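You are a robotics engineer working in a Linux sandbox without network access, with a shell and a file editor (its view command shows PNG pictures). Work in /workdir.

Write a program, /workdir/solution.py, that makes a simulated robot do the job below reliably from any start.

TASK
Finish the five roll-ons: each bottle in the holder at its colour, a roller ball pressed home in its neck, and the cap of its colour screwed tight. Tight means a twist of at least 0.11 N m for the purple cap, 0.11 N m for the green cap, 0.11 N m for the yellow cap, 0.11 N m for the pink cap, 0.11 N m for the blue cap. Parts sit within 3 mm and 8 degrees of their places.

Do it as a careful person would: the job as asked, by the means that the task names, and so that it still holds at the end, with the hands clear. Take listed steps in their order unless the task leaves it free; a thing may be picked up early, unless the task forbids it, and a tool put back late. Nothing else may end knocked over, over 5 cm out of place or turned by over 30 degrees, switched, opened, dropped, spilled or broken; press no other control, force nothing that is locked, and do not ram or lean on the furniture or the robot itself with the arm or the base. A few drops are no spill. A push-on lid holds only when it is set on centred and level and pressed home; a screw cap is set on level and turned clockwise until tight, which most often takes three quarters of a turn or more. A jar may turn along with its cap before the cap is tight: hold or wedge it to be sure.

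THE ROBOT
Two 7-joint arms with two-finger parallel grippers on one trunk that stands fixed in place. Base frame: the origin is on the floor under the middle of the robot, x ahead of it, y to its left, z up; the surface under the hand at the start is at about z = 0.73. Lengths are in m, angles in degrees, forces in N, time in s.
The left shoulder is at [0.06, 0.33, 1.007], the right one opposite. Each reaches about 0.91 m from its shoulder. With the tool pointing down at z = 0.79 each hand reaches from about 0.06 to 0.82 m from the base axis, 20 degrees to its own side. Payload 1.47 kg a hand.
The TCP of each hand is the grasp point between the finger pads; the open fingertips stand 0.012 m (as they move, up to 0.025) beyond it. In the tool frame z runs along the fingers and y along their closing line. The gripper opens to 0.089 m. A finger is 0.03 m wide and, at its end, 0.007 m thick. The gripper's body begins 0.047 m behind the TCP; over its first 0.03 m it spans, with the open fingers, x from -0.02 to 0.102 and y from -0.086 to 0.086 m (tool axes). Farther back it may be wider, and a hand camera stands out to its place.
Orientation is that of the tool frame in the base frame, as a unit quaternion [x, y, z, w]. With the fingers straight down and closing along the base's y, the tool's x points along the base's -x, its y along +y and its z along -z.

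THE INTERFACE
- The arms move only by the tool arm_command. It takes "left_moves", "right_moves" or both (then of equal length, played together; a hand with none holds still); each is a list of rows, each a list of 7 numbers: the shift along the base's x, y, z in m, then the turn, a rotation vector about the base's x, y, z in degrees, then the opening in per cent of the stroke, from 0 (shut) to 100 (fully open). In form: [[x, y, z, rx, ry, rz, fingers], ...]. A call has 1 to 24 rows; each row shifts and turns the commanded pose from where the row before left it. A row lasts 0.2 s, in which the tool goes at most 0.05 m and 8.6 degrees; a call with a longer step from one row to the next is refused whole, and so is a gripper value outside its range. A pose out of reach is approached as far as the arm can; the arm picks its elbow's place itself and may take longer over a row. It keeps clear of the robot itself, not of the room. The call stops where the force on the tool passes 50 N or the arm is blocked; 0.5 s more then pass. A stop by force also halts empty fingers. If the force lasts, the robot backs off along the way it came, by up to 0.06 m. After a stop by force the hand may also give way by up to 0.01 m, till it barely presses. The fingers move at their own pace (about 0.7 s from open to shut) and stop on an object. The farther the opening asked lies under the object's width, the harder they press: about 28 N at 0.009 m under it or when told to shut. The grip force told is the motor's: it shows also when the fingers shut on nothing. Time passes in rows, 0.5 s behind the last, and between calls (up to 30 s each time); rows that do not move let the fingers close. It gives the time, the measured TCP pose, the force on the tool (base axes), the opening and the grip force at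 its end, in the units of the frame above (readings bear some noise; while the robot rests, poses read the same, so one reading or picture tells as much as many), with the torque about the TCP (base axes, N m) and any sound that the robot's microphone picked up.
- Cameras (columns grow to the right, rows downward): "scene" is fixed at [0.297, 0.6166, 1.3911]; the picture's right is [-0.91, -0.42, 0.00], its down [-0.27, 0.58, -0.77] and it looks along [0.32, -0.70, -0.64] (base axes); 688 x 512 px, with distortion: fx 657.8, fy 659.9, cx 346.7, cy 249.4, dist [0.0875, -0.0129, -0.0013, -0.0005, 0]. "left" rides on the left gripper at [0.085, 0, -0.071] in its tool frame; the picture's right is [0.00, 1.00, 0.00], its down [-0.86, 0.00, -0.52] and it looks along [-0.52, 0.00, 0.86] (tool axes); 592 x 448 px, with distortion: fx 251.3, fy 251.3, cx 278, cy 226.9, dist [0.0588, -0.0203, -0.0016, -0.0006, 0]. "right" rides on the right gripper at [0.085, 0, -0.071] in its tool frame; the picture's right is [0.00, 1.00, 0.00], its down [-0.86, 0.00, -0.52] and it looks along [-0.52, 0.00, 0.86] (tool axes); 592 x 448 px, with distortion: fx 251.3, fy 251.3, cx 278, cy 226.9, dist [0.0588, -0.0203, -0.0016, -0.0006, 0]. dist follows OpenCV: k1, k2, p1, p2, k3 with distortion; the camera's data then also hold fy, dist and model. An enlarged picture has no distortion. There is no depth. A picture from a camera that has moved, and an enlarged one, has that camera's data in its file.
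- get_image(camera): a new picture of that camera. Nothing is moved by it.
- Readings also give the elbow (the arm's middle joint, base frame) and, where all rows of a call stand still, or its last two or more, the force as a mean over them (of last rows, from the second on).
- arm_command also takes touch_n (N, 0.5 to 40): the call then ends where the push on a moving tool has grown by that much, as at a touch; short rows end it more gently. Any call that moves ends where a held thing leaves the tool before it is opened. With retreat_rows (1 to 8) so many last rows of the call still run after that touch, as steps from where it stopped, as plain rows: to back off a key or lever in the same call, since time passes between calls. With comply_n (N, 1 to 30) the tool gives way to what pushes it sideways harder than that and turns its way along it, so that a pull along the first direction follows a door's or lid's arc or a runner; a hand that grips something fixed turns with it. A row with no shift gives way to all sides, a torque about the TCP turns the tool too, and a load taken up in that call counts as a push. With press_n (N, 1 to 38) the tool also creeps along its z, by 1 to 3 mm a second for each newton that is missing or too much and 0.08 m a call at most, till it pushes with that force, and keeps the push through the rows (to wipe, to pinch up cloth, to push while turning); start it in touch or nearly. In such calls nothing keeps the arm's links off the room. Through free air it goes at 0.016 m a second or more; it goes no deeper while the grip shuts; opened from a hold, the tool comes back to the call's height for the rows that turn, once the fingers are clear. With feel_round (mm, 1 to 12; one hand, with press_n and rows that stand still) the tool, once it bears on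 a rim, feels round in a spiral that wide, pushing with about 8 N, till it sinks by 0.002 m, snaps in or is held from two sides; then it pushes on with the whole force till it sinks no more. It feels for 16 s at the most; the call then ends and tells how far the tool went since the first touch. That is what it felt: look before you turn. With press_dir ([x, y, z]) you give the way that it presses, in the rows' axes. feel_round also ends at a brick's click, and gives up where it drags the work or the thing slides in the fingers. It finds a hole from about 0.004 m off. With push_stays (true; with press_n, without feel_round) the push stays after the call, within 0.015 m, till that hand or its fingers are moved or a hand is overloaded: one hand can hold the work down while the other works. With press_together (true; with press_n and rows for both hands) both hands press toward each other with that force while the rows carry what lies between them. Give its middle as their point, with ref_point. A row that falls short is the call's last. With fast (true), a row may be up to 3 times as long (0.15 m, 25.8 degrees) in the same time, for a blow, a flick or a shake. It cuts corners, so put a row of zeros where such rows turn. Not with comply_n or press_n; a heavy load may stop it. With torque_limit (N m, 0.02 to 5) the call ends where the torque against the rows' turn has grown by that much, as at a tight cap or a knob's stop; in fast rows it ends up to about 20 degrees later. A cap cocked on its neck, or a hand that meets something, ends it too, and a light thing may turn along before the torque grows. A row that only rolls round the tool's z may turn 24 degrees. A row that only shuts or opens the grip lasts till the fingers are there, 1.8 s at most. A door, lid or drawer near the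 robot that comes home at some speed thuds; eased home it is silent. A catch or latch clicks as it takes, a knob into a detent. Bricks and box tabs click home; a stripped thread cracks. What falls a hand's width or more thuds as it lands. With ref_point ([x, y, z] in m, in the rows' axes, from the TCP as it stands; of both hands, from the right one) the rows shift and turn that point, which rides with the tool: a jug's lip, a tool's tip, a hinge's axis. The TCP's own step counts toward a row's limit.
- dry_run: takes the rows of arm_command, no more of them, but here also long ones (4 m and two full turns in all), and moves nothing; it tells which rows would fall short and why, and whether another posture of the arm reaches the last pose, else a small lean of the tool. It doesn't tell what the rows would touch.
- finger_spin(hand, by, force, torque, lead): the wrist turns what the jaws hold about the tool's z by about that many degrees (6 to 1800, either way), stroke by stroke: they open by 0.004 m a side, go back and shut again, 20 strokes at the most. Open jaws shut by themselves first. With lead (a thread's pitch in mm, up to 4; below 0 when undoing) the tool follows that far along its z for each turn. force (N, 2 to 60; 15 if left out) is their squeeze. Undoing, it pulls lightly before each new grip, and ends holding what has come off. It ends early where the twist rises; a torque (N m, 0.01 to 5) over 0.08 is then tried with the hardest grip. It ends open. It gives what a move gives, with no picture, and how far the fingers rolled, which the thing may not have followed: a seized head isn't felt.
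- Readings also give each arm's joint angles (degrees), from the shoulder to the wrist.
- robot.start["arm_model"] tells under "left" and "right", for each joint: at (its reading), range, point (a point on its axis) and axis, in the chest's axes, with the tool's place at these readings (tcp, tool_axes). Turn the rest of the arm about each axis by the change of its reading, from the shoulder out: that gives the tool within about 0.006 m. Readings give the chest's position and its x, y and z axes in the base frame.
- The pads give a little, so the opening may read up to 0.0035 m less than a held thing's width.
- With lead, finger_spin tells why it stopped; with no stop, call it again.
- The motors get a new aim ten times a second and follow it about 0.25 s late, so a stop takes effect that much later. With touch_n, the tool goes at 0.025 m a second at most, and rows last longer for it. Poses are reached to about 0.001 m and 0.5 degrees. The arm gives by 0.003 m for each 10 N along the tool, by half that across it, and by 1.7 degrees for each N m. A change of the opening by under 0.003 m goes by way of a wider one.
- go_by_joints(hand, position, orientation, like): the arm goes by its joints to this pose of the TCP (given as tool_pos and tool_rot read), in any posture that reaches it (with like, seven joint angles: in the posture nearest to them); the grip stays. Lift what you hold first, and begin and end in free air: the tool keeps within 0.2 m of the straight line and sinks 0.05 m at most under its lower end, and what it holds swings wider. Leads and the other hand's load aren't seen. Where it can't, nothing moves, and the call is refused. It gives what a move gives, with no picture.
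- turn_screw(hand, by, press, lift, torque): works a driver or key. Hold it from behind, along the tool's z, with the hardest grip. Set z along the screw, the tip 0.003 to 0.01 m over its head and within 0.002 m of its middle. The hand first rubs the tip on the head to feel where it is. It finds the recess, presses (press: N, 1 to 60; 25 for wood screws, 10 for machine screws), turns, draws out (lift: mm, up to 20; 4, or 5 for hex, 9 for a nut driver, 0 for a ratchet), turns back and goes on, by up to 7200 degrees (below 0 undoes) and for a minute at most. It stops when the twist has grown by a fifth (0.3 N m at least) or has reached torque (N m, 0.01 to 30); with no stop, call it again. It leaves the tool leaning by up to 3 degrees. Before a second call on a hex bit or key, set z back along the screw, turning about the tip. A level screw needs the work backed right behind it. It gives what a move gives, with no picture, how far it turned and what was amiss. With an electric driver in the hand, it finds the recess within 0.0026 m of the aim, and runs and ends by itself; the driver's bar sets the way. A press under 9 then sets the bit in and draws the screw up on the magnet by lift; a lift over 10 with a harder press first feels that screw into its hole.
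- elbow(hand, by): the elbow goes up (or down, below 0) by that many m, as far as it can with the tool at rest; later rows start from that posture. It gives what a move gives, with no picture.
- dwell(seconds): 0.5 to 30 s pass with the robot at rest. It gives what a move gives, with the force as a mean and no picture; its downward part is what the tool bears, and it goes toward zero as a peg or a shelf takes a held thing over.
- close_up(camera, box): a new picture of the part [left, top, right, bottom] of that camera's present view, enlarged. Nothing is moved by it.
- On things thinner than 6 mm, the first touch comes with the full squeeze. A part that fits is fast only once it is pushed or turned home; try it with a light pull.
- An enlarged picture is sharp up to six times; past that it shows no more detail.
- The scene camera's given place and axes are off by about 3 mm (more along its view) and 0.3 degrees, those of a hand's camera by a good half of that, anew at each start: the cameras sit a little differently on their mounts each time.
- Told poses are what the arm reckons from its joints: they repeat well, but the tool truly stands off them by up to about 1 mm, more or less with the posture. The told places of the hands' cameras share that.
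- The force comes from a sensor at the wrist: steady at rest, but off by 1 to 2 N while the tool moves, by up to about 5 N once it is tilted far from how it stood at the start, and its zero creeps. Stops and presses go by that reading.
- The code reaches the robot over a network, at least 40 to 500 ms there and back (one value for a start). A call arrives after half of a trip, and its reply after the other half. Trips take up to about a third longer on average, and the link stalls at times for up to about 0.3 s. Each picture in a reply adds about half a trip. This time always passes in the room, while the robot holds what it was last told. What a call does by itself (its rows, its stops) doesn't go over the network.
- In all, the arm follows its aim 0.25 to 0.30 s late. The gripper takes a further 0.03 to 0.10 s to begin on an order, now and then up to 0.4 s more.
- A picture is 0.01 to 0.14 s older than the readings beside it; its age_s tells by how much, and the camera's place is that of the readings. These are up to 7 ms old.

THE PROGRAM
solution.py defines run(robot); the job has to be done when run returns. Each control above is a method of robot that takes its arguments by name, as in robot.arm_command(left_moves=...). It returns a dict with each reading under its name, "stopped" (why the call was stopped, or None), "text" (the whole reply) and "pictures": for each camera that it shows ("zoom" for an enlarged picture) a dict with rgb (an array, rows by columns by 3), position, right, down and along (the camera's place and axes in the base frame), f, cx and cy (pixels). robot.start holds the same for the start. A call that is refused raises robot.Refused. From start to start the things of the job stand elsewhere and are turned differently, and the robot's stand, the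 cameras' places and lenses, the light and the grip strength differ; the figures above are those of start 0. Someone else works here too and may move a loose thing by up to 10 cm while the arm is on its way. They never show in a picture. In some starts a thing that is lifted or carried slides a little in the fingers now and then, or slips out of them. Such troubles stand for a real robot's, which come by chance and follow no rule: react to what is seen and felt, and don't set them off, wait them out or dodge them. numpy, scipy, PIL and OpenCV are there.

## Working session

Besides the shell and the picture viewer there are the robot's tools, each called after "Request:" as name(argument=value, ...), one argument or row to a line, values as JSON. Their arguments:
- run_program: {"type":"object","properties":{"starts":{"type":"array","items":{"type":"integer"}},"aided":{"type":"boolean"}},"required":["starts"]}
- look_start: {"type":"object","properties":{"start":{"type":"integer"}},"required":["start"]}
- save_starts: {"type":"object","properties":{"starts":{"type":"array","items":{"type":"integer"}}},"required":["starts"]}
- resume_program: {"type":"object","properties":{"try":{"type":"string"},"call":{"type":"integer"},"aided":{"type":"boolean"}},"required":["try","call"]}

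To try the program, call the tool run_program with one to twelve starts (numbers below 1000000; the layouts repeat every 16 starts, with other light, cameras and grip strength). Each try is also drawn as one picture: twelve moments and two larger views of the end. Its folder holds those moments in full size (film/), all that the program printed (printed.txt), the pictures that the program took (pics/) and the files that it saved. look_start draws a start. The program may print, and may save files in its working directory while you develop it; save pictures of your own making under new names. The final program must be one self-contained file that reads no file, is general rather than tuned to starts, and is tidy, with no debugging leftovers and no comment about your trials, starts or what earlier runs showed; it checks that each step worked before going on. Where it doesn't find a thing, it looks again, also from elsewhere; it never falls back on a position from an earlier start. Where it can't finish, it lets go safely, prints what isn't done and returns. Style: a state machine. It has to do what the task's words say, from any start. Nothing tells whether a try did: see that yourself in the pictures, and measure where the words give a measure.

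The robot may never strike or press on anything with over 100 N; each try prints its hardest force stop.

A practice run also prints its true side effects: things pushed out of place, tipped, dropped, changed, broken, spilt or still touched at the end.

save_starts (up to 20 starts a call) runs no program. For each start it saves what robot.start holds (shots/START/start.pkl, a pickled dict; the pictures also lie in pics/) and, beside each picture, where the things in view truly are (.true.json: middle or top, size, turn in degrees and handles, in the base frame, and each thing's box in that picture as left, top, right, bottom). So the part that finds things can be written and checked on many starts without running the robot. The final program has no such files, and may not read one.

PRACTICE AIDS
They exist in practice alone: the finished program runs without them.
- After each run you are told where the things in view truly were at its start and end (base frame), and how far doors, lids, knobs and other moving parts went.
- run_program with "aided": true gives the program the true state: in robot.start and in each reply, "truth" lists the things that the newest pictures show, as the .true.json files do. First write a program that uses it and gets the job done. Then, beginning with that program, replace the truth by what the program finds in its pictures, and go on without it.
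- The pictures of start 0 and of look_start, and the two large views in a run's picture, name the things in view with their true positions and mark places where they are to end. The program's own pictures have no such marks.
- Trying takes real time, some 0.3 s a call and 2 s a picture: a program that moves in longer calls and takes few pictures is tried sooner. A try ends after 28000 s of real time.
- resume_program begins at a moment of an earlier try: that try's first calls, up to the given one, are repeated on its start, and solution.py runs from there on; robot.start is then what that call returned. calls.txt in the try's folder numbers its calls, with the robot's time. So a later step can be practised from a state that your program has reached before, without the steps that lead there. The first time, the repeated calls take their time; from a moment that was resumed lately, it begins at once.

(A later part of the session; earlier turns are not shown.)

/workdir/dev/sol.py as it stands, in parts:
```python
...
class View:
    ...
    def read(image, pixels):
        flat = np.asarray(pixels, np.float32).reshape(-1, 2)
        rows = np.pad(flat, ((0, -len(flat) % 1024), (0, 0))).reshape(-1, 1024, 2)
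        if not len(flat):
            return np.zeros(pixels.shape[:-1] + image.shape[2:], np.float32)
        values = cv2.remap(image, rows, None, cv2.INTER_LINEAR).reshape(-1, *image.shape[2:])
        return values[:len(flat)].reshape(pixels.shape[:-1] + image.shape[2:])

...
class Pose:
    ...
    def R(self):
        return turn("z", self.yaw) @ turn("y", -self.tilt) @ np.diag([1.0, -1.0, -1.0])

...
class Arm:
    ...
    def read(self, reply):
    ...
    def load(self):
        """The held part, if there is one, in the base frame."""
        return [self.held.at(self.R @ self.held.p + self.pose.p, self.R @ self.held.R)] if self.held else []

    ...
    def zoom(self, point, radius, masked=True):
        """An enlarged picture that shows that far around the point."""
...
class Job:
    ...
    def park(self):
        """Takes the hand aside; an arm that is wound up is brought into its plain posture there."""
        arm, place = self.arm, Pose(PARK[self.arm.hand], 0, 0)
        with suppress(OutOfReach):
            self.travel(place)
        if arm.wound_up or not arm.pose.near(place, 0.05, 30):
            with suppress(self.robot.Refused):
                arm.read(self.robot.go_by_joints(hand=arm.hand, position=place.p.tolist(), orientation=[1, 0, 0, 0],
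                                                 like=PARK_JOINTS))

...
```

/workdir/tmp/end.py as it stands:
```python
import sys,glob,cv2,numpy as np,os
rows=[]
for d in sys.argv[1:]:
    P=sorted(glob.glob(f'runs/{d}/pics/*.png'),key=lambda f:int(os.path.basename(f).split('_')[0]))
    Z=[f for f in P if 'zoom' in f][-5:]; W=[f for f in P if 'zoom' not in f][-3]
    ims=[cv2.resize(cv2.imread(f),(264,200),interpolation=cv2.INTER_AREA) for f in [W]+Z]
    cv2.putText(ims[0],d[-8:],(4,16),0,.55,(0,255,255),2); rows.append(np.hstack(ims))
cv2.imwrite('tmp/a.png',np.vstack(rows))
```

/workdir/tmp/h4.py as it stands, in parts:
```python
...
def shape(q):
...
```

View /workdir/tmp/a.png

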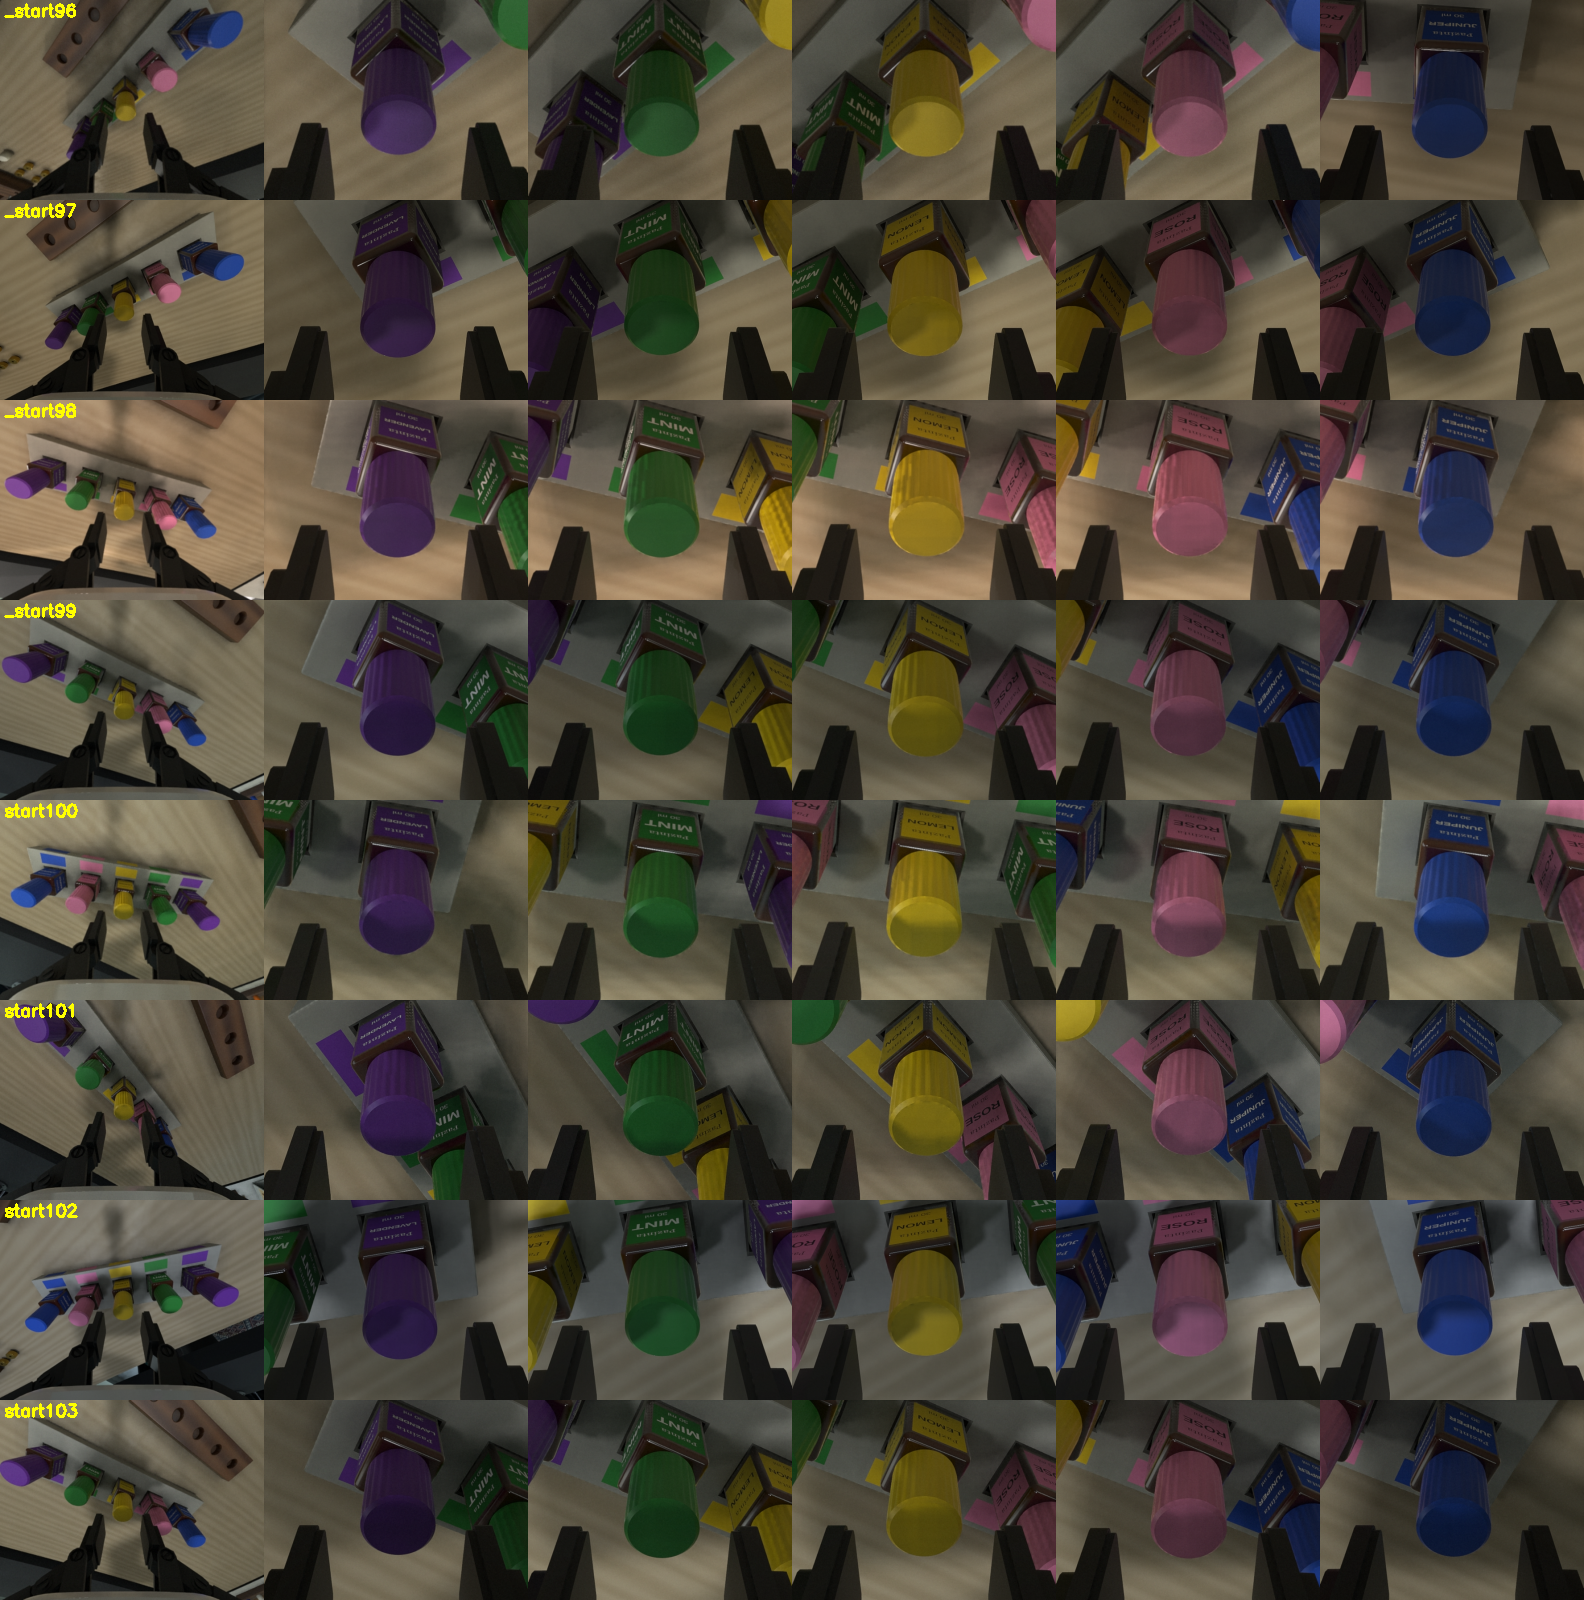

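```bash
cd /workdir && python3 - <<'EOF'
import glob,os,cv2,numpy as np
d='runs/023_start103'
P=sorted(glob.glob(d+'/pics/*zoom.png'),key=lambda f:int(os.path.basename(f).split('_')[0]))
print([os.path.basename(f)[:3] for f in P][:45])
ims=[]
for f in P[2:34]:
    im=cv2.resize(cv2.imread(f),(220,166),interpolation=cv2.INTER_AREA); im=cv2.convertScaleAbs(im,alpha=1.5); cv2.putText(im,os.path.basename(f)[:3],(4,16),0,.55,(0,255,255),2); ims.append(im)
cv2.imwrite('tmp/a.png',np.vstack([np.hstack(ims[i:i+8]) for i in range(0,32,8)]))
EOF
```

```text
['010', '027', '042', '077', '082', '091', '096', '106', '111', '120', '125', '135', '140', '149', '153', '163', '168', '177', '181', '191', '217', '221', '230', '234', '269', '300', '305', '314', '327', '337', '346', '355', '359', '368', '373', '381', '390', '395', '403', '412', '417', '425', '434', '440', '448']
```

View /workdir/tmp/a.png

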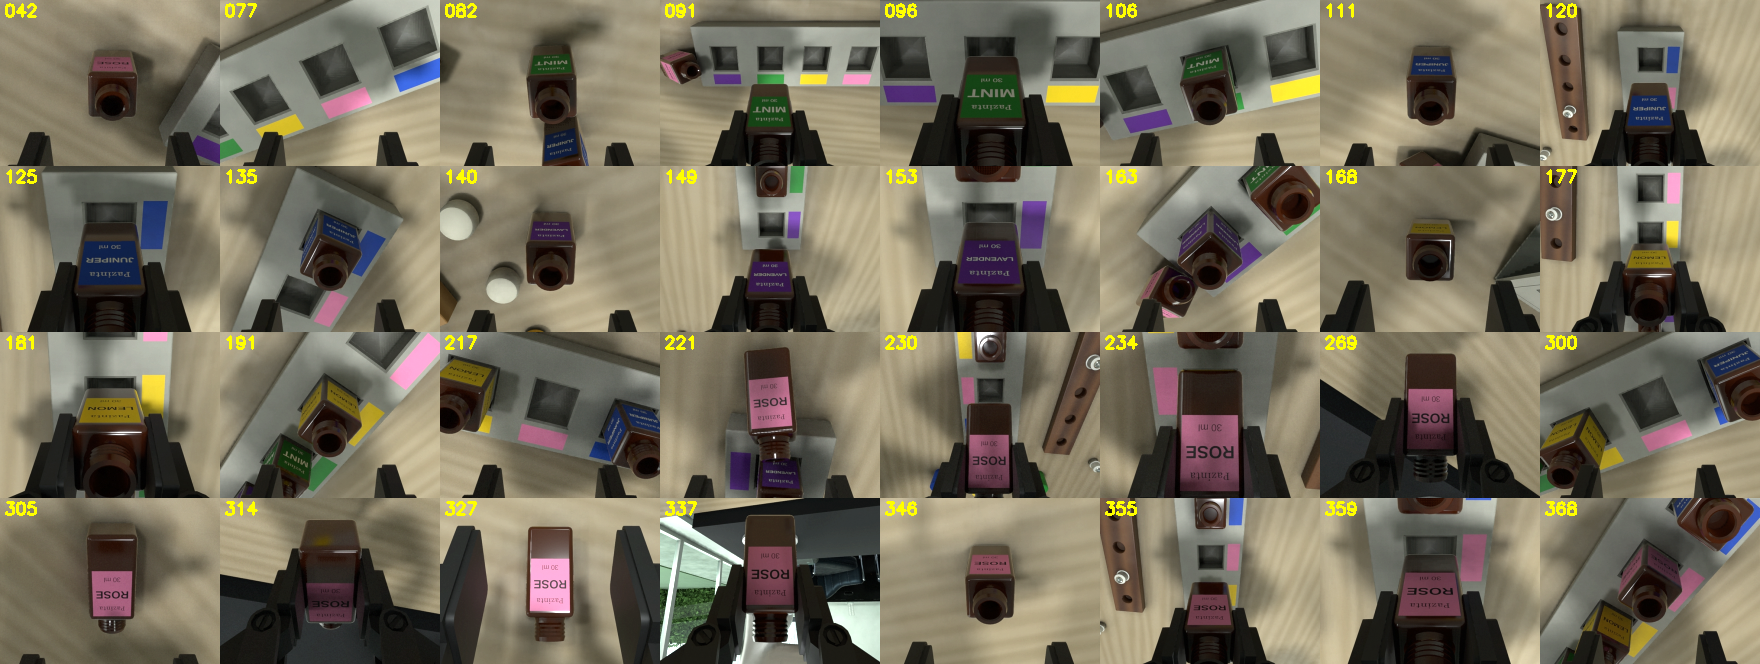

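Request:
run_program(
  starts=[104,105,106,107,108,109,110,111],
)

```text
start 104: the program ran to its end; ended at 1046 s after 464 calls; force stops 0; side effects: none; picture: runs/024_start104/film.png
truly, at the start (base frame, m): bottle holder middle [0.579, 0.025, 0.746], turned -91.0 degrees; purple bottle middle [0.561, 0.361, 0.766], turned -30.0 degrees; green bottle middle [0.705, 0.231, 0.766], turned 84.0 degrees; yellow bottle middle [0.772, 0.283, 0.766], turned -3.0 degrees; pink bottle middle [0.561, 0.219, 0.766], turned 75.0 degrees; blue bottle middle [0.719, 0.177, 0.766], turned -83.0 degrees; roller ball middle [0.654, 0.231, 0.743], turned 109.0 degrees; purple cap middle [0.741, -0.279, 0.747], turned 93.0 degrees; roller ball middle [0.653, -0.092, 0.743], turned 29.0 degrees; green cap middle [0.649, -0.253, 0.747], turned 96.0 degrees; roller ball middle [0.682, 0.045, 0.743], turned -152.0 degrees; yellow cap middle [0.502, -0.199, 0.747], turned 25.0 degrees; roller ball middle [0.779, -0.047, 0.743], turned -38.0 degrees; pink cap middle [0.735, -0.19, 0.747], turned -32.0 degrees; roller ball middle [0.758, -0.111, 0.743], turned 31.0 degrees; blue cap middle [0.592, -0.269, 0.747], turned 137.0 degrees
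truly, at the end (base frame, m): bottle holder middle [0.579, 0.025, 0.746], turned -91.0 degrees; purple bottle middle [0.58, 0.141, 0.778], turned -2.0 degrees; green bottle middle [0.58, 0.083, 0.778], turned 0.0 degrees; yellow bottle middle [0.579, 0.026, 0.778], turned -91.0 degrees; pink bottle middle [0.578, -0.032, 0.778], turned 89.0 degrees; blue bottle middle [0.577, -0.09, 0.778], turned -90.0 degrees; purple cap middle [0.58, 0.141, 0.819], turned 139.0 degrees; green cap middle [0.58, 0.083, 0.818], turned 141.0 degrees; yellow cap middle [0.579, 0.026, 0.818], turned 39.0 degrees; pink cap middle [0.578, -0.032, 0.818], turned -17.0 degrees; blue cap middle [0.577, -0.09, 0.818], turned 167.0 degrees; blue peg middle [0.39, -0.678, 0.754], turned 90.0 degrees; thumb nut middle [0.55, 0.475, 0.737], turned 90.0 degrees; thumb nut middle [0.55, 0.417, 0.737], turned 90.0 degrees; peg strip middle [0.48, -0.678, 0.74], turned -90.0 degrees; thumb nut middle [0.606, 0.475, 0.737], turned 90.0 degrees
grasp: the fingers touched something on their way to the roller ball
5 of 5 roll-ons are finished.

start 105: the program ran to its end; ended at 1082 s after 484 calls; force stops 0; side effects: none; picture: runs/024_start105/film.png
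truly, at the start (base frame, m): bottle holder middle [0.472, 0.004, 0.746], turned -57.0 degrees; purple bottle middle [0.543, 0.357, 0.766], turned -124.0 degrees; green bottle middle [0.573, 0.205, 0.766], turned 129.0 degrees; yellow bottle middle [0.676, 0.146, 0.766], turned -25.0 degrees; pink bottle middle [0.476, 0.197, 0.766], turned -176.0 degrees; blue bottle middle [0.561, 0.277, 0.766], turned 87.0 degrees; roller ball middle [0.616, 0.126, 0.743], turned -42.0 degrees; purple cap middle [0.594, -0.352, 0.747], turned -11.0 degrees; roller ball middle [0.665, -0.003, 0.75], turned 88.0 degrees; green cap middle [0.607, -0.223, 0.747], turned 22.0 degrees; roller ball middle [0.719, -0.012, 0.743], turned -121.0 degrees; yellow cap middle [0.532, -0.214, 0.747], turned -44.0 degrees; roller ball middle [0.722, -0.067, 0.743], turned 7.0 degrees; pink cap middle [0.658, -0.232, 0.747], turned -88.0 degrees; roller ball middle [0.713, -0.123, 0.743], turned 7.0 degrees; blue cap middle [0.657, -0.316, 0.747], turned 131.0 degrees
truly, at the end (base frame, m): bottle holder middle [0.472, 0.004, 0.746], turned -57.0 degrees; purple bottle middle [0.408, 0.101, 0.778], turned -148.0 degrees; green bottle middle [0.44, 0.053, 0.778], turned 123.0 degrees; yellow bottle middle [0.472, 0.004, 0.778], turned -56.0 degrees; pink bottle middle [0.504, -0.044, 0.778], turned -146.0 degrees; blue bottle middle [0.535, -0.094, 0.778], turned 33.0 degrees; roller ball middle [0.535, -0.094, 0.818], turned -73.0 degrees; roller ball middle [0.408, 0.101, 0.818], turned 89.0 degrees; roller ball middle [0.504, -0.045, 0.818], turned -149.0 degrees; yellow cap middle [0.472, 0.004, 0.818], turned -13.0 degrees; pink cap middle [0.504, -0.044, 0.818], turned -72.0 degrees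; blue cap middle [0.535, -0.094, 0.818], turned 161.0 degrees; thumb nut middle [0.5, 0.475, 0.737], turned 90.0 degrees; thumb nut middle [0.5, 0.417, 0.737], turned 90.0 degrees; blue peg middle [0.34, -0.678, 0.754], turned 90.0 degrees; thumb nut middle [0.556, 0.475, 0.737], turned 90.0 degrees
grasp: the right arm was stopped on its way: stopped in row 7 (right hand): the held thing left the tool; the commanded pose is now the measured one
5 of 5 roll-ons are finished.

start 106: the program ran to its end; ended at 1050 s after 477 calls; force stops 0; side effects: none; picture: runs/024_start106/film.png
truly, at the start (base frame, m): bottle holder middle [0.459, -0.019, 0.746], turned -4.0 degrees; purple bottle middle [0.648, 0.199, 0.766], turned -119.0 degrees; green bottle middle [0.691, 0.148, 0.766], turned 96.0 degrees; yellow bottle middle [0.818, 0.206, 0.766], turned 39.0 degrees; pink bottle middle [0.452, 0.118, 0.766], turned 65.0 degrees; blue bottle middle [0.521, 0.17, 0.766], turned 45.0 degrees; roller ball middle [0.669, 0.109, 0.738], turned 173.0 degrees; purple cap middle [0.553, -0.197, 0.747], turned 93.0 degrees; roller ball middle [0.741, 0.057, 0.743], turned -77.0 degrees; green cap middle [0.482, -0.139, 0.747], turned -100.0 degrees; roller ball middle [0.677, -0.063, 0.75], turned 91.0 degrees; yellow cap middle [0.392, -0.254, 0.747], turned 150.0 degrees; roller ball middle [0.538, -0.117, 0.743], turned -108.0 degrees; pink cap middle [0.668, -0.267, 0.747], turned 105.0 degrees; roller ball middle [0.568, -0.304, 0.743], turned 164.0 degrees; blue cap middle [0.538, -0.244, 0.747], turned -176.0 degrees
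truly, at the end (base frame, m): bottle holder middle [0.46, -0.019, 0.746], turned -4.0 degrees; purple bottle middle [0.344, -0.01, 0.778], turned 175.0 degrees; green bottle middle [0.402, -0.014, 0.778], turned 85.0 degrees; yellow bottle middle [0.46, -0.019, 0.778], turned 85.0 degrees; pink bottle middle [0.518, -0.023, 0.778], turned -5.0 degrees; blue bottle middle [0.575, -0.028, 0.778], turned -5.0 degrees; roller ball middle [0.518, -0.023, 0.818], turned 175.0 degrees; purple cap middle [0.344, -0.01, 0.818], turned 93.0 degrees; green cap middle [0.402, -0.014, 0.818], turned -85.0 degrees; yellow cap middle [0.46, -0.019, 0.818], turned 178.0 degrees; pink cap middle [0.518, -0.023, 0.818], turned 134.0 degrees; blue cap middle [0.575, -0.028, 0.818], turned -164.0 degrees; thumb nut middle [0.5, 0.425, 0.737], turned 90.0 degrees; thumb nut middle [0.5, 0.367, 0.737], turned 90.0 degrees; thumb nut middle [0.556, 0.425, 0.737], turned 90.0 degrees; blue peg middle [0.34, -0.728, 0.754], turned 90.0 degrees
5 of 5 roll-ons are finished.

start 107: the program ran to its end; ended at 1142 s after 465 calls; force stops 0; side effects: none; picture: runs/024_start107/film.png
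truly, at the start (base frame, m): bottle holder middle [0.445, 0.124, 0.746], turned 89.0 degrees; purple bottle middle [0.56, 0.341, 0.766], turned 165.0 degrees; green bottle middle [0.686, 0.347, 0.766], turned 97.0 degrees; yellow bottle middle [0.592, 0.491, 0.766], turned 40.0 degrees; pink bottle middle [0.37, 0.373, 0.766], turned -120.0 degrees; blue bottle middle [0.501, 0.43, 0.766], turned -63.0 degrees; roller ball middle [0.664, 0.297, 0.743], turned -34.0 degrees; purple cap middle [0.52, -0.096, 0.747], turned 51.0 degrees; roller ball middle [0.567, 0.195, 0.75], turned 100.0 degrees; green cap middle [0.68, 0.004, 0.747], turned 93.0 degrees; roller ball middle [0.574, 0.154, 0.75], turned 100.0 degrees; yellow cap middle [0.602, -0.022, 0.747], turned -173.0 degrees; roller ball middle [0.582, 0.113, 0.75], turned 100.0 degrees; pink cap middle [0.616, -0.071, 0.747], turned -34.0 degrees; roller ball middle [0.593, 0.006, 0.738], turned -129.0 degrees; blue cap middle [0.375, -0.097, 0.747], turned 108.0 degrees
truly, at the end (base frame, m): bottle holder middle [0.445, 0.124, 0.746], turned 89.0 degrees; purple bottle middle [0.443, 0.008, 0.778], turned 87.0 degrees; green bottle middle [0.444, 0.066, 0.778], turned 89.0 degrees; yellow bottle middle [0.445, 0.124, 0.778], turned -93.0 degrees; pink bottle middle [0.446, 0.182, 0.778], turned 179.0 degrees; blue bottle middle [0.448, 0.24, 0.778], turned -90.0 degrees; purple cap middle [0.443, 0.008, 0.818], turned 49.0 degrees; green cap middle [0.444, 0.066, 0.818], turned 93.0 degrees; yellow cap middle [0.445, 0.124, 0.819], turned -158.0 degrees; pink cap middle [0.446, 0.182, 0.818], turned -35.0 degrees; blue cap middle [0.448, 0.24, 0.818], turned 153.0 degrees; blue peg middle [0.34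, -0.528, 0.754], turned 90.0 degrees; peg strip middle [0.43, -0.528, 0.74], turned -90.0 degrees; thumb nut middle [0.5, 0.567, 0.737], turned 90.0 degrees; thumb nut middle [0.5, 0.625, 0.737], turned 90.0 degrees; thumb nut middle [0.556, 0.567, 0.737], turned 90.0 degrees
5 of 5 roll-ons are finished.

start 108: the program ran to its end; ended at 1029 s after 474 calls; force stops 0; side effects: none; picture: runs/024_start108/film.png
truly, at the start (base frame, m): bottle holder middle [0.568, -0.007, 0.746], turned -90.0 degrees; purple bottle middle [0.489, 0.356, 0.766], turned -11.0 degrees; green bottle middle [0.62, 0.262, 0.766], turned -37.0 degrees; yellow bottle middle [0.641, 0.328, 0.766], turned 15.0 degrees; pink bottle middle [0.472, 0.295, 0.766], turned -18.0 degrees; blue bottle middle [0.54, 0.262, 0.766], turned 39.0 degrees; roller ball middle [0.715, 0.177, 0.743], turned -2.0 degrees; purple cap middle [0.543, -0.369, 0.747], turned -47.0 degrees; roller ball middle [0.67, 0.032, 0.75], turned 90.0 degrees; green cap middle [0.605, -0.199, 0.747], turned -107.0 degrees; roller ball middle [0.726, 0.054, 0.743], turned 21.0 degrees; yellow cap middle [0.415, -0.206, 0.747], turned 7.0 degrees; roller ball middle [0.728, -0.123, 0.743], turned 0.0 degrees; pink cap middle [0.702, -0.252, 0.747], turned 112.0 degrees; roller ball middle [0.744, -0.074, 0.743], turned -115.0 degrees; blue cap middle [0.609, -0.254, 0.747], turned 53.0 degrees
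truly, at the end (base frame, m): bottle holder middle [0.568, -0.007, 0.746], turned -90.0 degrees; purple bottle middle [0.568, 0.109, 0.778], turned -90.0 degrees; green bottle middle [0.568, 0.051, 0.778], turned -91.0 degrees; yellow bottle middle [0.569, -0.007, 0.778], turned 0.0 degrees; pink bottle middle [0.569, -0.066, 0.778], turned -90.0 degrees; blue bottle middle [0.569, -0.124, 0.778], turned 90.0 degrees; roller ball middle [0.569, -0.124, 0.818], turned -10.0 degrees; yellow cap middle [0.569, -0.007, 0.818], turned 37.0 degrees; roller ball middle [0.569, -0.066, 0.818], turned 15.0 degrees; pink cap middle [0.569, -0.066, 0.818], turned 141.0 degrees; roller ball middle [0.568, 0.109, 0.818], turned -84.0 degrees; blue cap middle [0.569, -0.124, 0.818], turned 39.0 degrees; thumb nut middle [0.5, 0.475, 0.737], turned 90.0 degrees; thumb nut middle [0.5, 0.417, 0.737], turned 90.0 degrees; blue peg middle [0.34, -0.678, 0.754], turned 90.0 degrees; thumb nut middle [0.556, 0.475, 0.737], turned 90.0 degrees
grasp: the roller ball is no longer in the fingers
5 of 5 roll-ons are finished.

start 109: the program ran to its end; ended at 1080 s after 509 calls; force stops 0; side effects: none; picture: runs/024_start109/film.png
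truly, at the start (base frame, m): bottle holder middle [0.534, 0.083, 0.746], turned -99.0 degrees; purple bottle middle [0.466, 0.393, 0.766], turned 145.0 degrees; green bottle middle [0.694, 0.289, 0.766], turned -91.0 degrees; yellow bottle middle [0.555, 0.405, 0.766], turned 32.0 degrees; pink bottle middle [0.417, 0.239, 0.766], turned -8.0 degrees; blue bottle middle [0.527, 0.299, 0.766], turned -93.0 degrees; roller ball middle [0.751, 0.171, 0.743], turned -78.0 degrees; purple cap middle [0.635, -0.24, 0.747], turned -129.0 degrees; roller ball middle [0.736, 0.136, 0.743], turned 0.0 degrees; green cap middle [0.589, -0.12, 0.747], turned 74.0 degrees; roller ball middle [0.724, 0.089, 0.743], turned 48.0 degrees; yellow cap middle [0.484, -0.117, 0.747], turned 102.0 degrees; roller ball middle [0.688, -0.049, 0.743], turned -82.0 degrees; pink cap middle [0.732, -0.137, 0.747], turned -154.0 degrees; roller ball middle [0.629, -0.075, 0.743], turned 166.0 degrees; blue cap middle [0.678, -0.115, 0.747], turned -149.0 degrees
truly, at the end (base frame, m): bottle holder middle [0.535, 0.083, 0.746], turned -99.0 degrees; purple bottle middle [0.552, 0.197, 0.778], turned 81.0 degrees; green bottle middle [0.543, 0.14, 0.778], turned -98.0 degrees; yellow bottle middle [0.535, 0.083, 0.778], turned -98.0 degrees; pink bottle middle [0.526, 0.025, 0.778], turned -9.0 degrees; blue bottle middle [0.517, -0.031, 0.778], turned 170.0 degrees; purple cap middle [0.552, 0.197, 0.818], turned -99.0 degrees; green cap middle [0.543, 0.14, 0.818], turned 90.0 degrees; yellow cap middle [0.535, 0.083, 0.818], turned 118.0 degrees; pink cap middle [0.526, 0.025, 0.818], turned -168.0 degrees; blue cap middle [0.517, -0.031, 0.818], turned -135.0 degrees; blue peg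 middle [0.34, -0.578, 0.754], turned 90.0 degrees; peg strip middle [0.43, -0.578, 0.74], turned -90.0 degrees; thumb nut middle [0.5, 0.517, 0.737], turned 90.0 degrees; thumb nut middle [0.5, 0.575, 0.737], turned 90.0 degrees; thumb nut middle [0.556, 0.517, 0.737], turned 90.0 degrees
grasp: the left arm was stopped on its way: stopped in row 7 (left hand): the held thing left the tool; the commanded pose is now the measured one
grasp: the left arm was stopped on its way: stopped in row 7 (left hand): the held thing left the tool; the commanded pose is now the measured one
5 of 5 roll-ons are finished.

start 110: the program ran to its end; ended at 1235 s after 462 calls; force stops 0; side effects: none; picture: runs/024_start110/film.png
truly, at the start (base frame, m): bottle holder middle [0.543, 0.029, 0.746], turned 108.0 degrees; purple bottle middle [0.565, 0.349, 0.766], turned 53.0 degrees; green bottle middle [0.606, 0.291, 0.766], turned 18.0 degrees; yellow bottle middle [0.695, 0.27, 0.766], turned 92.0 degrees; pink bottle middle [0.472, 0.305, 0.766], turned 133.0 degrees; blue bottle middle [0.493, 0.223, 0.766], turned -161.0 degrees; roller ball middle [0.67, 0.124, 0.75], turned 90.0 degrees; purple cap middle [0.724, -0.275, 0.747], turned -38.0 degrees; roller ball middle [0.67, 0.082, 0.75], turned 90.0 degrees; green cap middle [0.656, -0.183, 0.747], turned 109.0 degrees; roller ball middle [0.749, 0.079, 0.743], turned -142.0 degrees; yellow cap middle [0.424, -0.177, 0.747], turned 123.0 degrees; roller ball middle [0.71, 0.043, 0.743], turned -163.0 degrees; pink cap middle [0.736, -0.129, 0.747], turned -58.0 degrees; roller ball middle [0.741, -0.024, 0.743], turned 144.0 degrees; blue cap middle [0.578, -0.241, 0.747], turned 150.0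 degrees
truly, at the end (base frame, m): bottle holder middle [0.543, 0.029, 0.746], turned 108.0 degrees; purple bottle middle [0.578, -0.082, 0.778], turned 18.0 degrees; green bottle middle [0.561, -0.026, 0.778], turned -71.0 degrees; yellow bottle middle [0.543, 0.03, 0.778], turned 19.0 degrees; pink bottle middle [0.525, 0.085, 0.778], turned 108.0 degrees; blue bottle middle [0.508, 0.14, 0.778], turned -162.0 degrees; roller ball middle [0.526, 0.085, 0.818], turned 72.0 degrees; purple cap middle [0.578, -0.082, 0.818], turned -23.0 degrees; roller ball middle [0.543, 0.03, 0.818], turned 139.0 degrees; green cap middle [0.561, -0.026, 0.818], turned 125.0 degrees; roller ball middle [0.561, -0.026, 0.818], turned -155.0 degrees; yellow cap middle [0.543, 0.03, 0.818], turned 150.0 degrees; roller ball middle [0.508, 0.14, 0.818], turned 167.0 degrees; pink cap middle [0.525, 0.085, 0.818], turned -43.0 degrees; roller ball middle [0.578, -0.082, 0.818], turned 130.0 degrees; blue cap middle [0.508, 0.14, 0.818], turned -179.0 degrees
grasp: the fingers did not shut on the yellow cap
5 of 5 roll-ons are finished.

start 111: the program ran to its end; ended at 991 s after 436 calls; force stops 0; side effects: none; picture: runs/024_start111/film.png
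truly, at the start (base frame, m): bottle holder middle [0.61, -0.034, 0.746], turned -88.0 degrees; purple bottle middle [0.732, 0.198, 0.766], turned 27.0 degrees; green bottle middle [0.782, 0.285, 0.766], turned -12.0 degrees; yellow bottle middle [0.616, 0.253, 0.766], turned 148.0 degrees; pink bottle middle [0.437, 0.139, 0.766], turned 142.0 degrees; blue bottle middle [0.62, 0.167, 0.766], turned -128.0 degrees; roller ball middle [0.745, 0.142, 0.743], turned -59.0 degrees; purple cap middle [0.669, -0.312, 0.747], turned -97.0 degrees; roller ball middle [0.762, 0.086, 0.743], turned -76.0 degrees; green cap middle [0.705, -0.206, 0.747], turned -89.0 degrees; roller ball middle [0.787, 0.037, 0.743], turned -96.0 degrees; yellow cap middle [0.49, -0.146, 0.747], turned 111.0 degrees; roller ball middle [0.706, -0.067, 0.75], turned 91.0 degrees; pink cap middle [0.78, -0.157, 0.747], turned -90.0 degrees; roller ball middle [0.707, -0.109, 0.75], turned 91.0 degrees; blue cap middle [0.484, -0.316, 0.747], turned -70.0 degrees
truly, at the end (base frame, m): bottle holder middle [0.61, -0.034, 0.746], turned -88.0 degrees; purple bottle middle [0.607, 0.082, 0.778], turned 0.0 degrees; green bottle middle [0.608, 0.024, 0.778], turned -88.0 degrees; yellow bottle middle [0.61, -0.034, 0.778], turned 93.0 degrees; pink bottle middle [0.612, -0.091, 0.778], turned 93.0 degrees; blue bottle middle [0.613, -0.15, 0.778], turned -177.0 degrees; roller ball middle [0.607, 0.082, 0.818], turned -75.0 degrees; purple cap middle [0.607, 0.082, 0.818], turned -54.0 degrees; roller ball middle [0.613, -0.15, 0.818], turned -119.0 degrees; green cap middle [0.608, 0.024, 0.818], turned -74.0 degrees; roller ball middle [0.612, -0.092, 0.818], turned -109.0 degrees;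 yellow cap middle [0.61, -0.034, 0.818], turned 112.0 degrees; roller ball middle [0.609, 0.024, 0.818], turned 106.0 degrees; pink cap middle [0.612, -0.091, 0.818], turned -73.0 degrees; roller ball middle [0.61, -0.033, 0.818], turned 63.0 degrees; blue cap middle [0.613, -0.15, 0.818], turned -54.0 degrees
5 of 5 roll-ons are finished.
```

```bash
cd /workdir && python3 tmp/end.py 024_start{104,105,106,107,108,109,110,111} && cp tmp/a.png tmp/b.png && cat > tmp/balls.py <<'EOF'
import sys,glob,cv2,numpy as np,os,json
rows=[]
def ray(f):
    j=json.load(open(f[:-4]+'.json')); h,w=cv2.imread(f).shape[:2]
    d=np.array(j['along'])+np.array(j['right'])*(w/2-j['cx'])/j['f']+np.array(j['down'])*(h/2-j['cy'])/j['f']
    o=np.array(j['position']); return o+d*(0.818-o[2])/d[2],j['f'],o[2]
for d in sys.argv[1:]:
    Z=sorted(glob.glob(f'runs/{d}/pics/*zoom.png'),key=lambda f:int(os.path.basename(f).split('_')[0])); R=[ray(f) for f in Z]
    ims=[]
    for p,_,z in R[-5:]:
        f=[f for f,(q,_,zz) in zip(Z,R) if np.linalg.norm(p-q)<0.007 and abs(zz-z)<0.004][0]
        im=cv2.imread(f); h,w=im.shape[:2]; ims.append(cv2.convertScaleAbs(cv2.resize(im[:,w//2-h//2:w//2+h//2],(160,160),interpolation=cv2.INTER_AREA),alpha=1.3))
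    cv2.putText(ims[0],d.split('start')[1],(4,16),0,.55,(0,255,255),2); rows.append(np.hstack(ims))
n=len(rows)//2
cv2.imwrite('tmp/a.png',np.hstack([np.vstack(rows[:n]),np.vstack(rows[n:])]))
EOF
python3 tmp/balls.py 023_start{96,97,98,99,100,101,102,103} 024_start{104,105,106,107,108,109,110,111}; for s in 104 105 106 107 108 109 110 111; do echo -n "$s spins $(grep -c finger_spin runs/024_start$s/calls.txt); "; done
```

```text
104 spins 5; 105 spins 5; 106 spins 5; 107 spins 5; 108 spins 5; 109 spins 5; 110 spins 5; 111 spins 5; 
```

View /workdir/tmp/b.png

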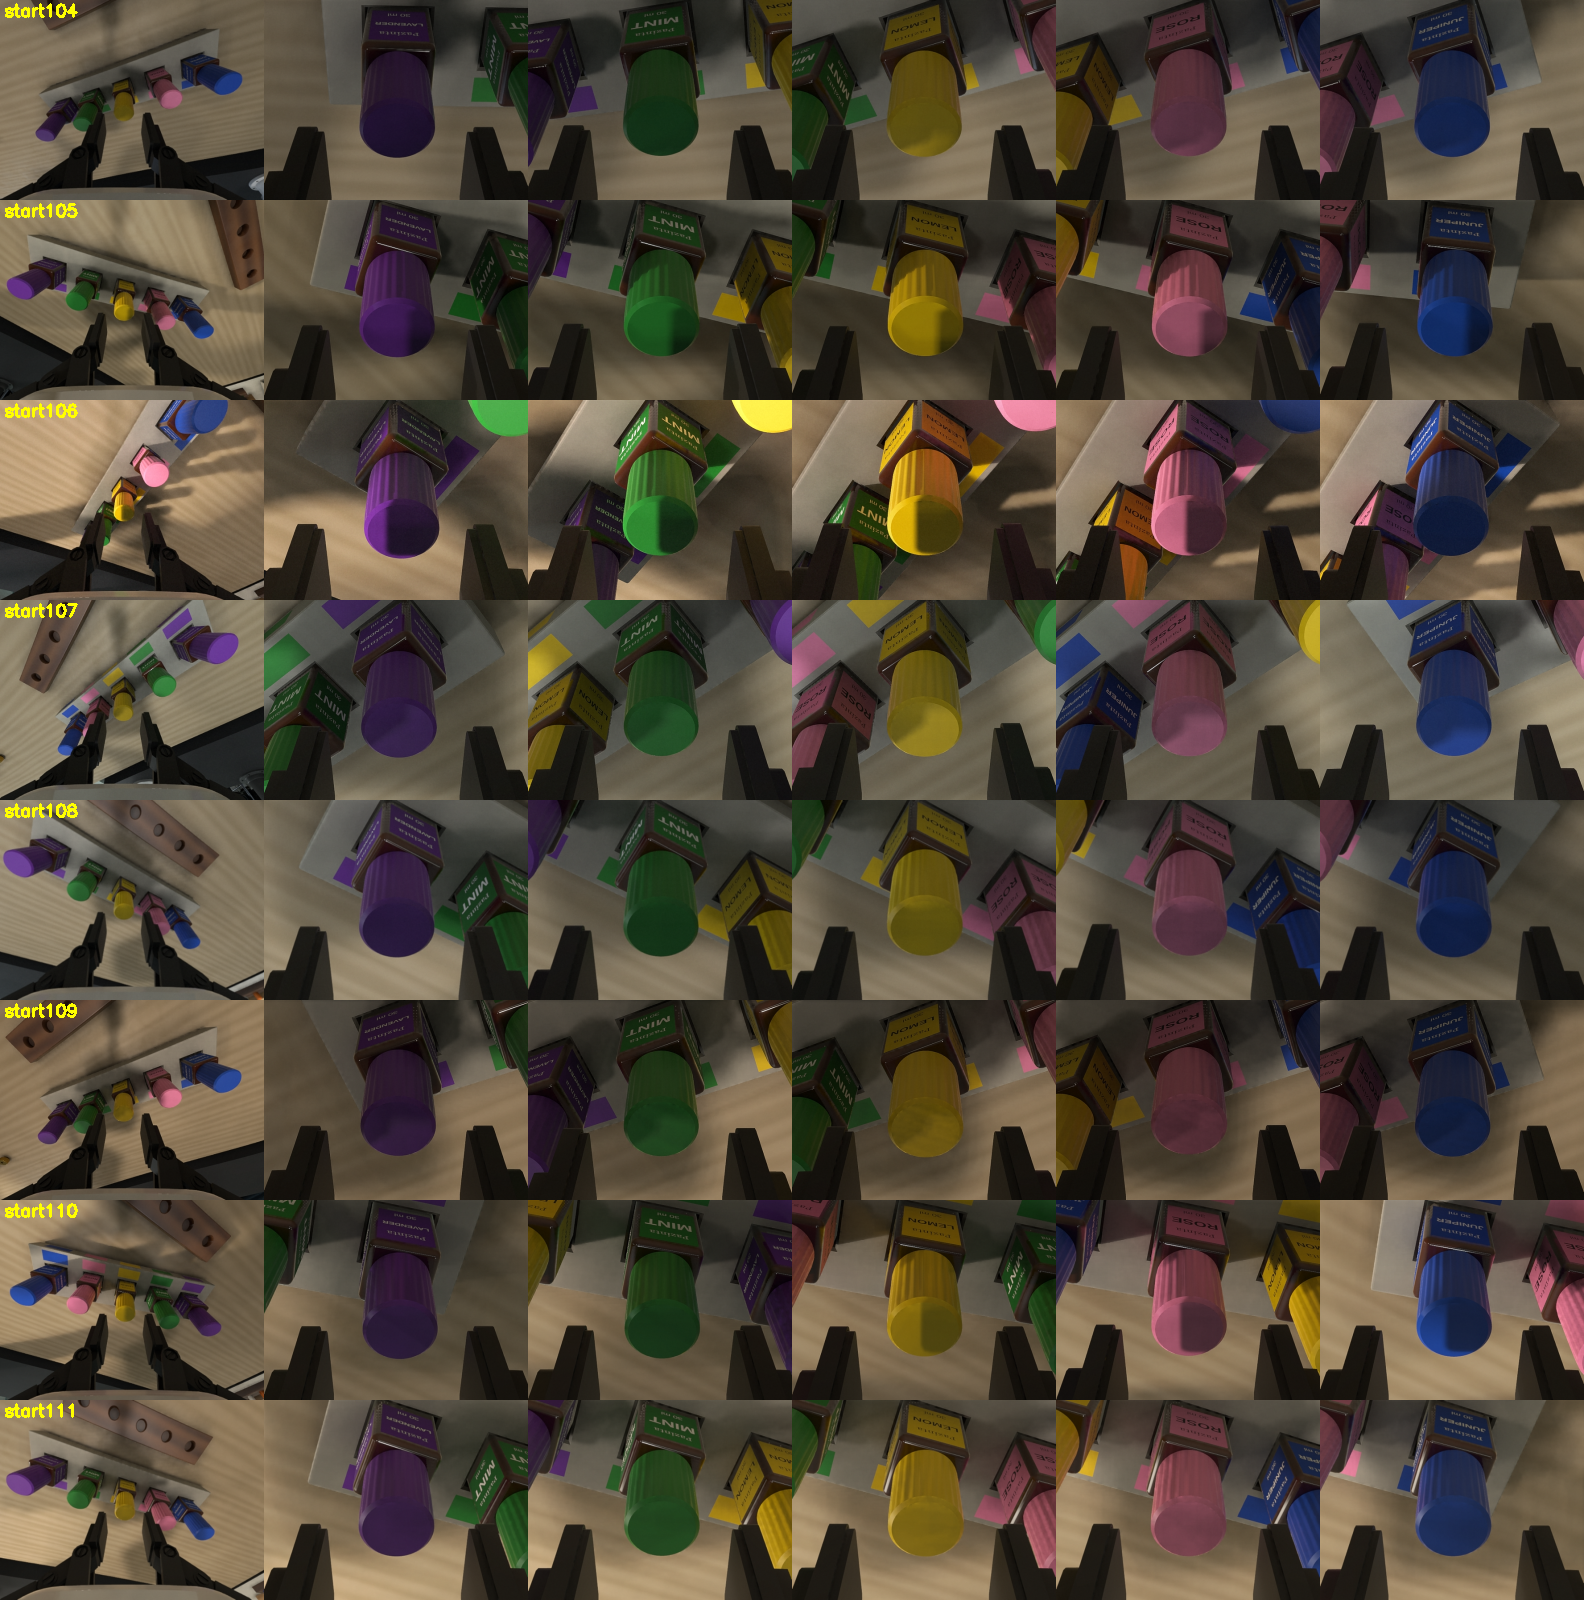

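View /workdir/tmp/a.png

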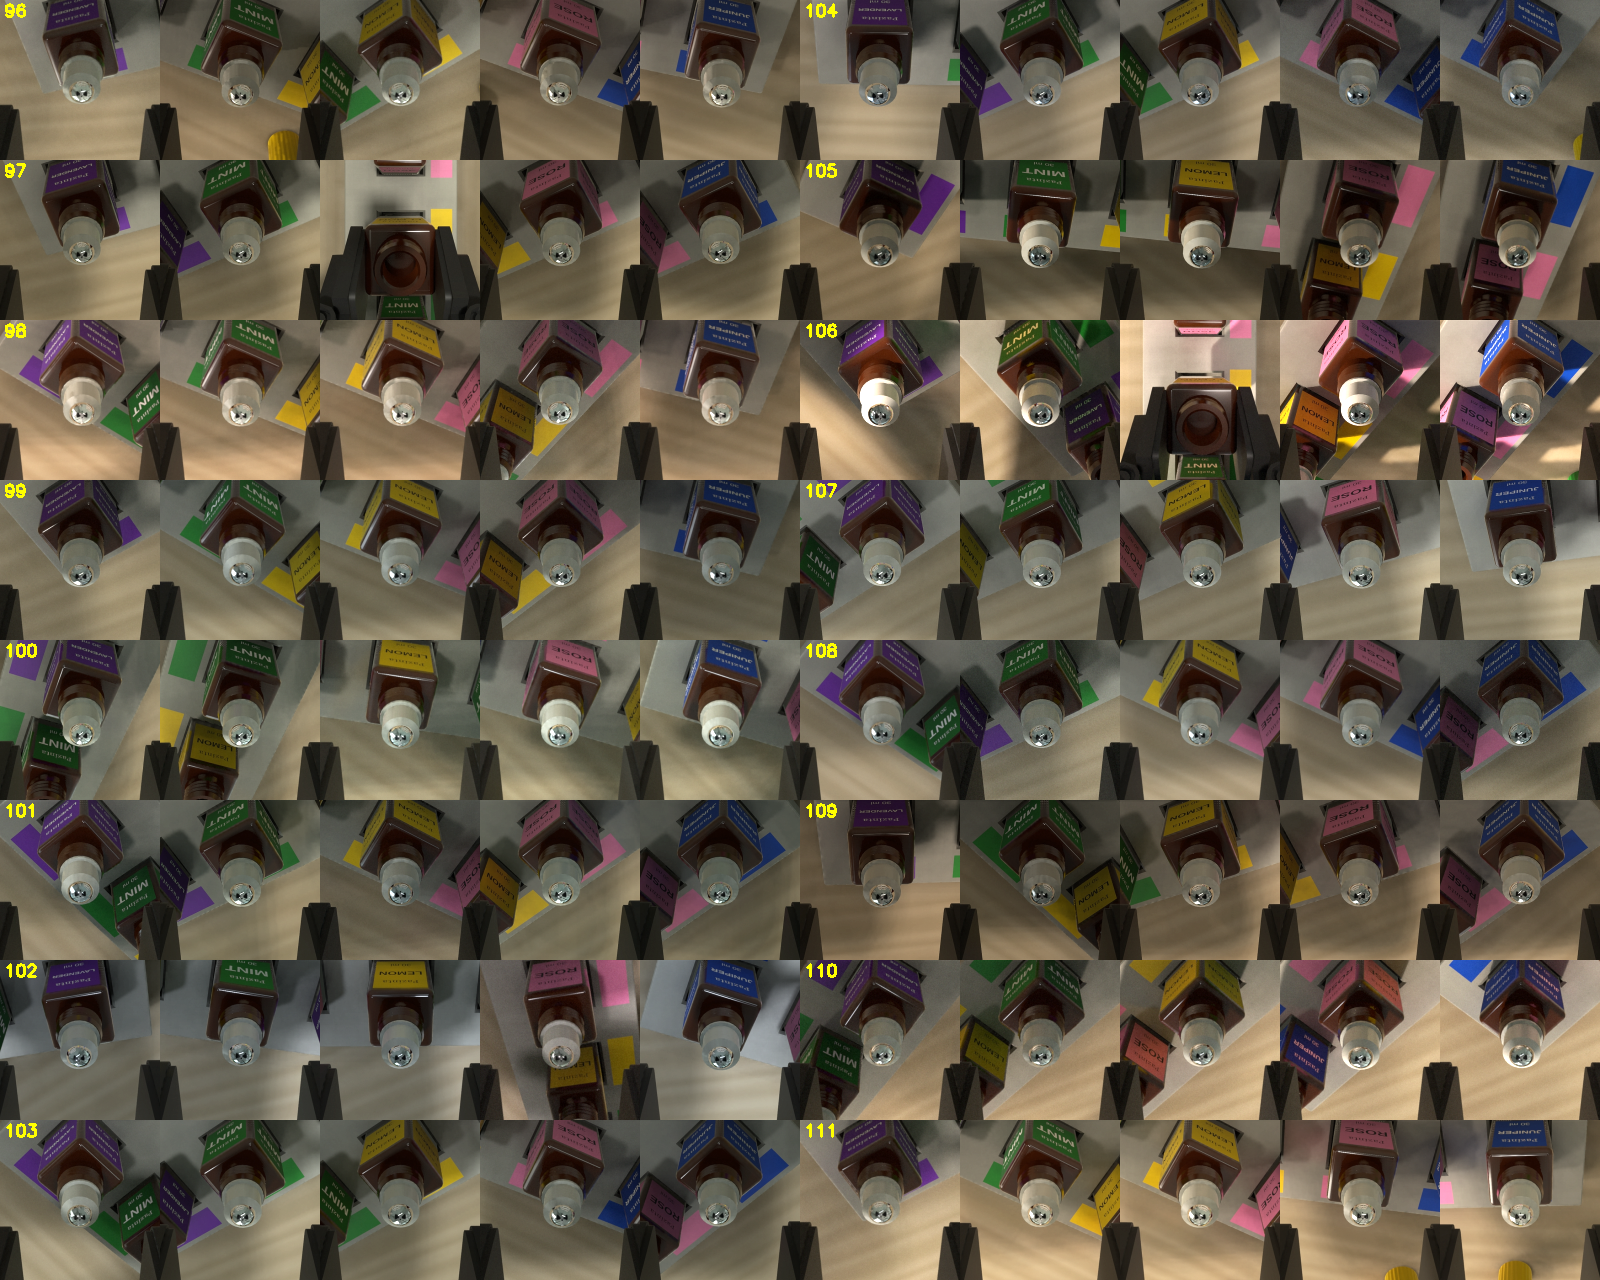

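```bash
cd /workdir && cat > tmp/b2.py <<'EOF'
import sys; sys.argv=['x','023_start97','024_start106']
exec(open('tmp/balls.py').read().split('for d in sys.argv')[0])
key=lambda f:int(os.path.basename(f).split('_')[0])
def tile(f,t=''):
    im=cv2.convertScaleAbs(cv2.resize(cv2.imread(f),(264,200),interpolation=cv2.INTER_AREA),alpha=1.3); cv2.putText(im,t+os.path.basename(f)[:3],(4,16),0,.55,(0,255,255),2); return im
top=[]
for d in sys.argv[1:]:
    Z=sorted(glob.glob(f'runs/{d}/pics/*zoom.png'),key=key); R=[ray(f) for f in Z]; p,_,z=R[-3]
    top+=[tile(f,d[-3:]+' ') for f,(q,_,zz) in zip(Z,R) if np.linalg.norm(p-q)<0.007 and abs(zz-z)<0.004][:3]
Z=sorted(glob.glob('runs/024_start104/pics/*zoom.png'),key=key); N=[key(f) for f in Z]
k=[i for i in range(2,len(N)-1) if N[i+1]-N[i]>24]; print(N,k)
i=k[0]; P=sorted(glob.glob('runs/024_start104/pics/*.png'),key=key); j=P.index(Z[i])
low=[tile(f,'104 ') for f in (P[j-1],Z[i],P[P.index(Z[i+1])-1],Z[i+1],Z[i+2],Z[i+3])]
cv2.imwrite('tmp/a.png',np.vstack([np.hstack(top),np.hstack(low)]))
EOF
python3 tmp/b2.py
```

```text
[10, 27, 45, 55, 59, 71, 76, 86, 90, 101, 106, 115, 120, 130, 135, 144, 148, 159, 163, 172, 177, 187, 191, 200, 210, 216, 224, 234, 239, 268, 277, 287, 292, 301, 313, 318, 327, 336, 340, 349, 358, 367, 371, 379, 389, 398, 402, 410, 420, 429, 433, 441, 453, 462, 467, 475, 484, 494, 499, 503, 507, 511, 515] [28]
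```

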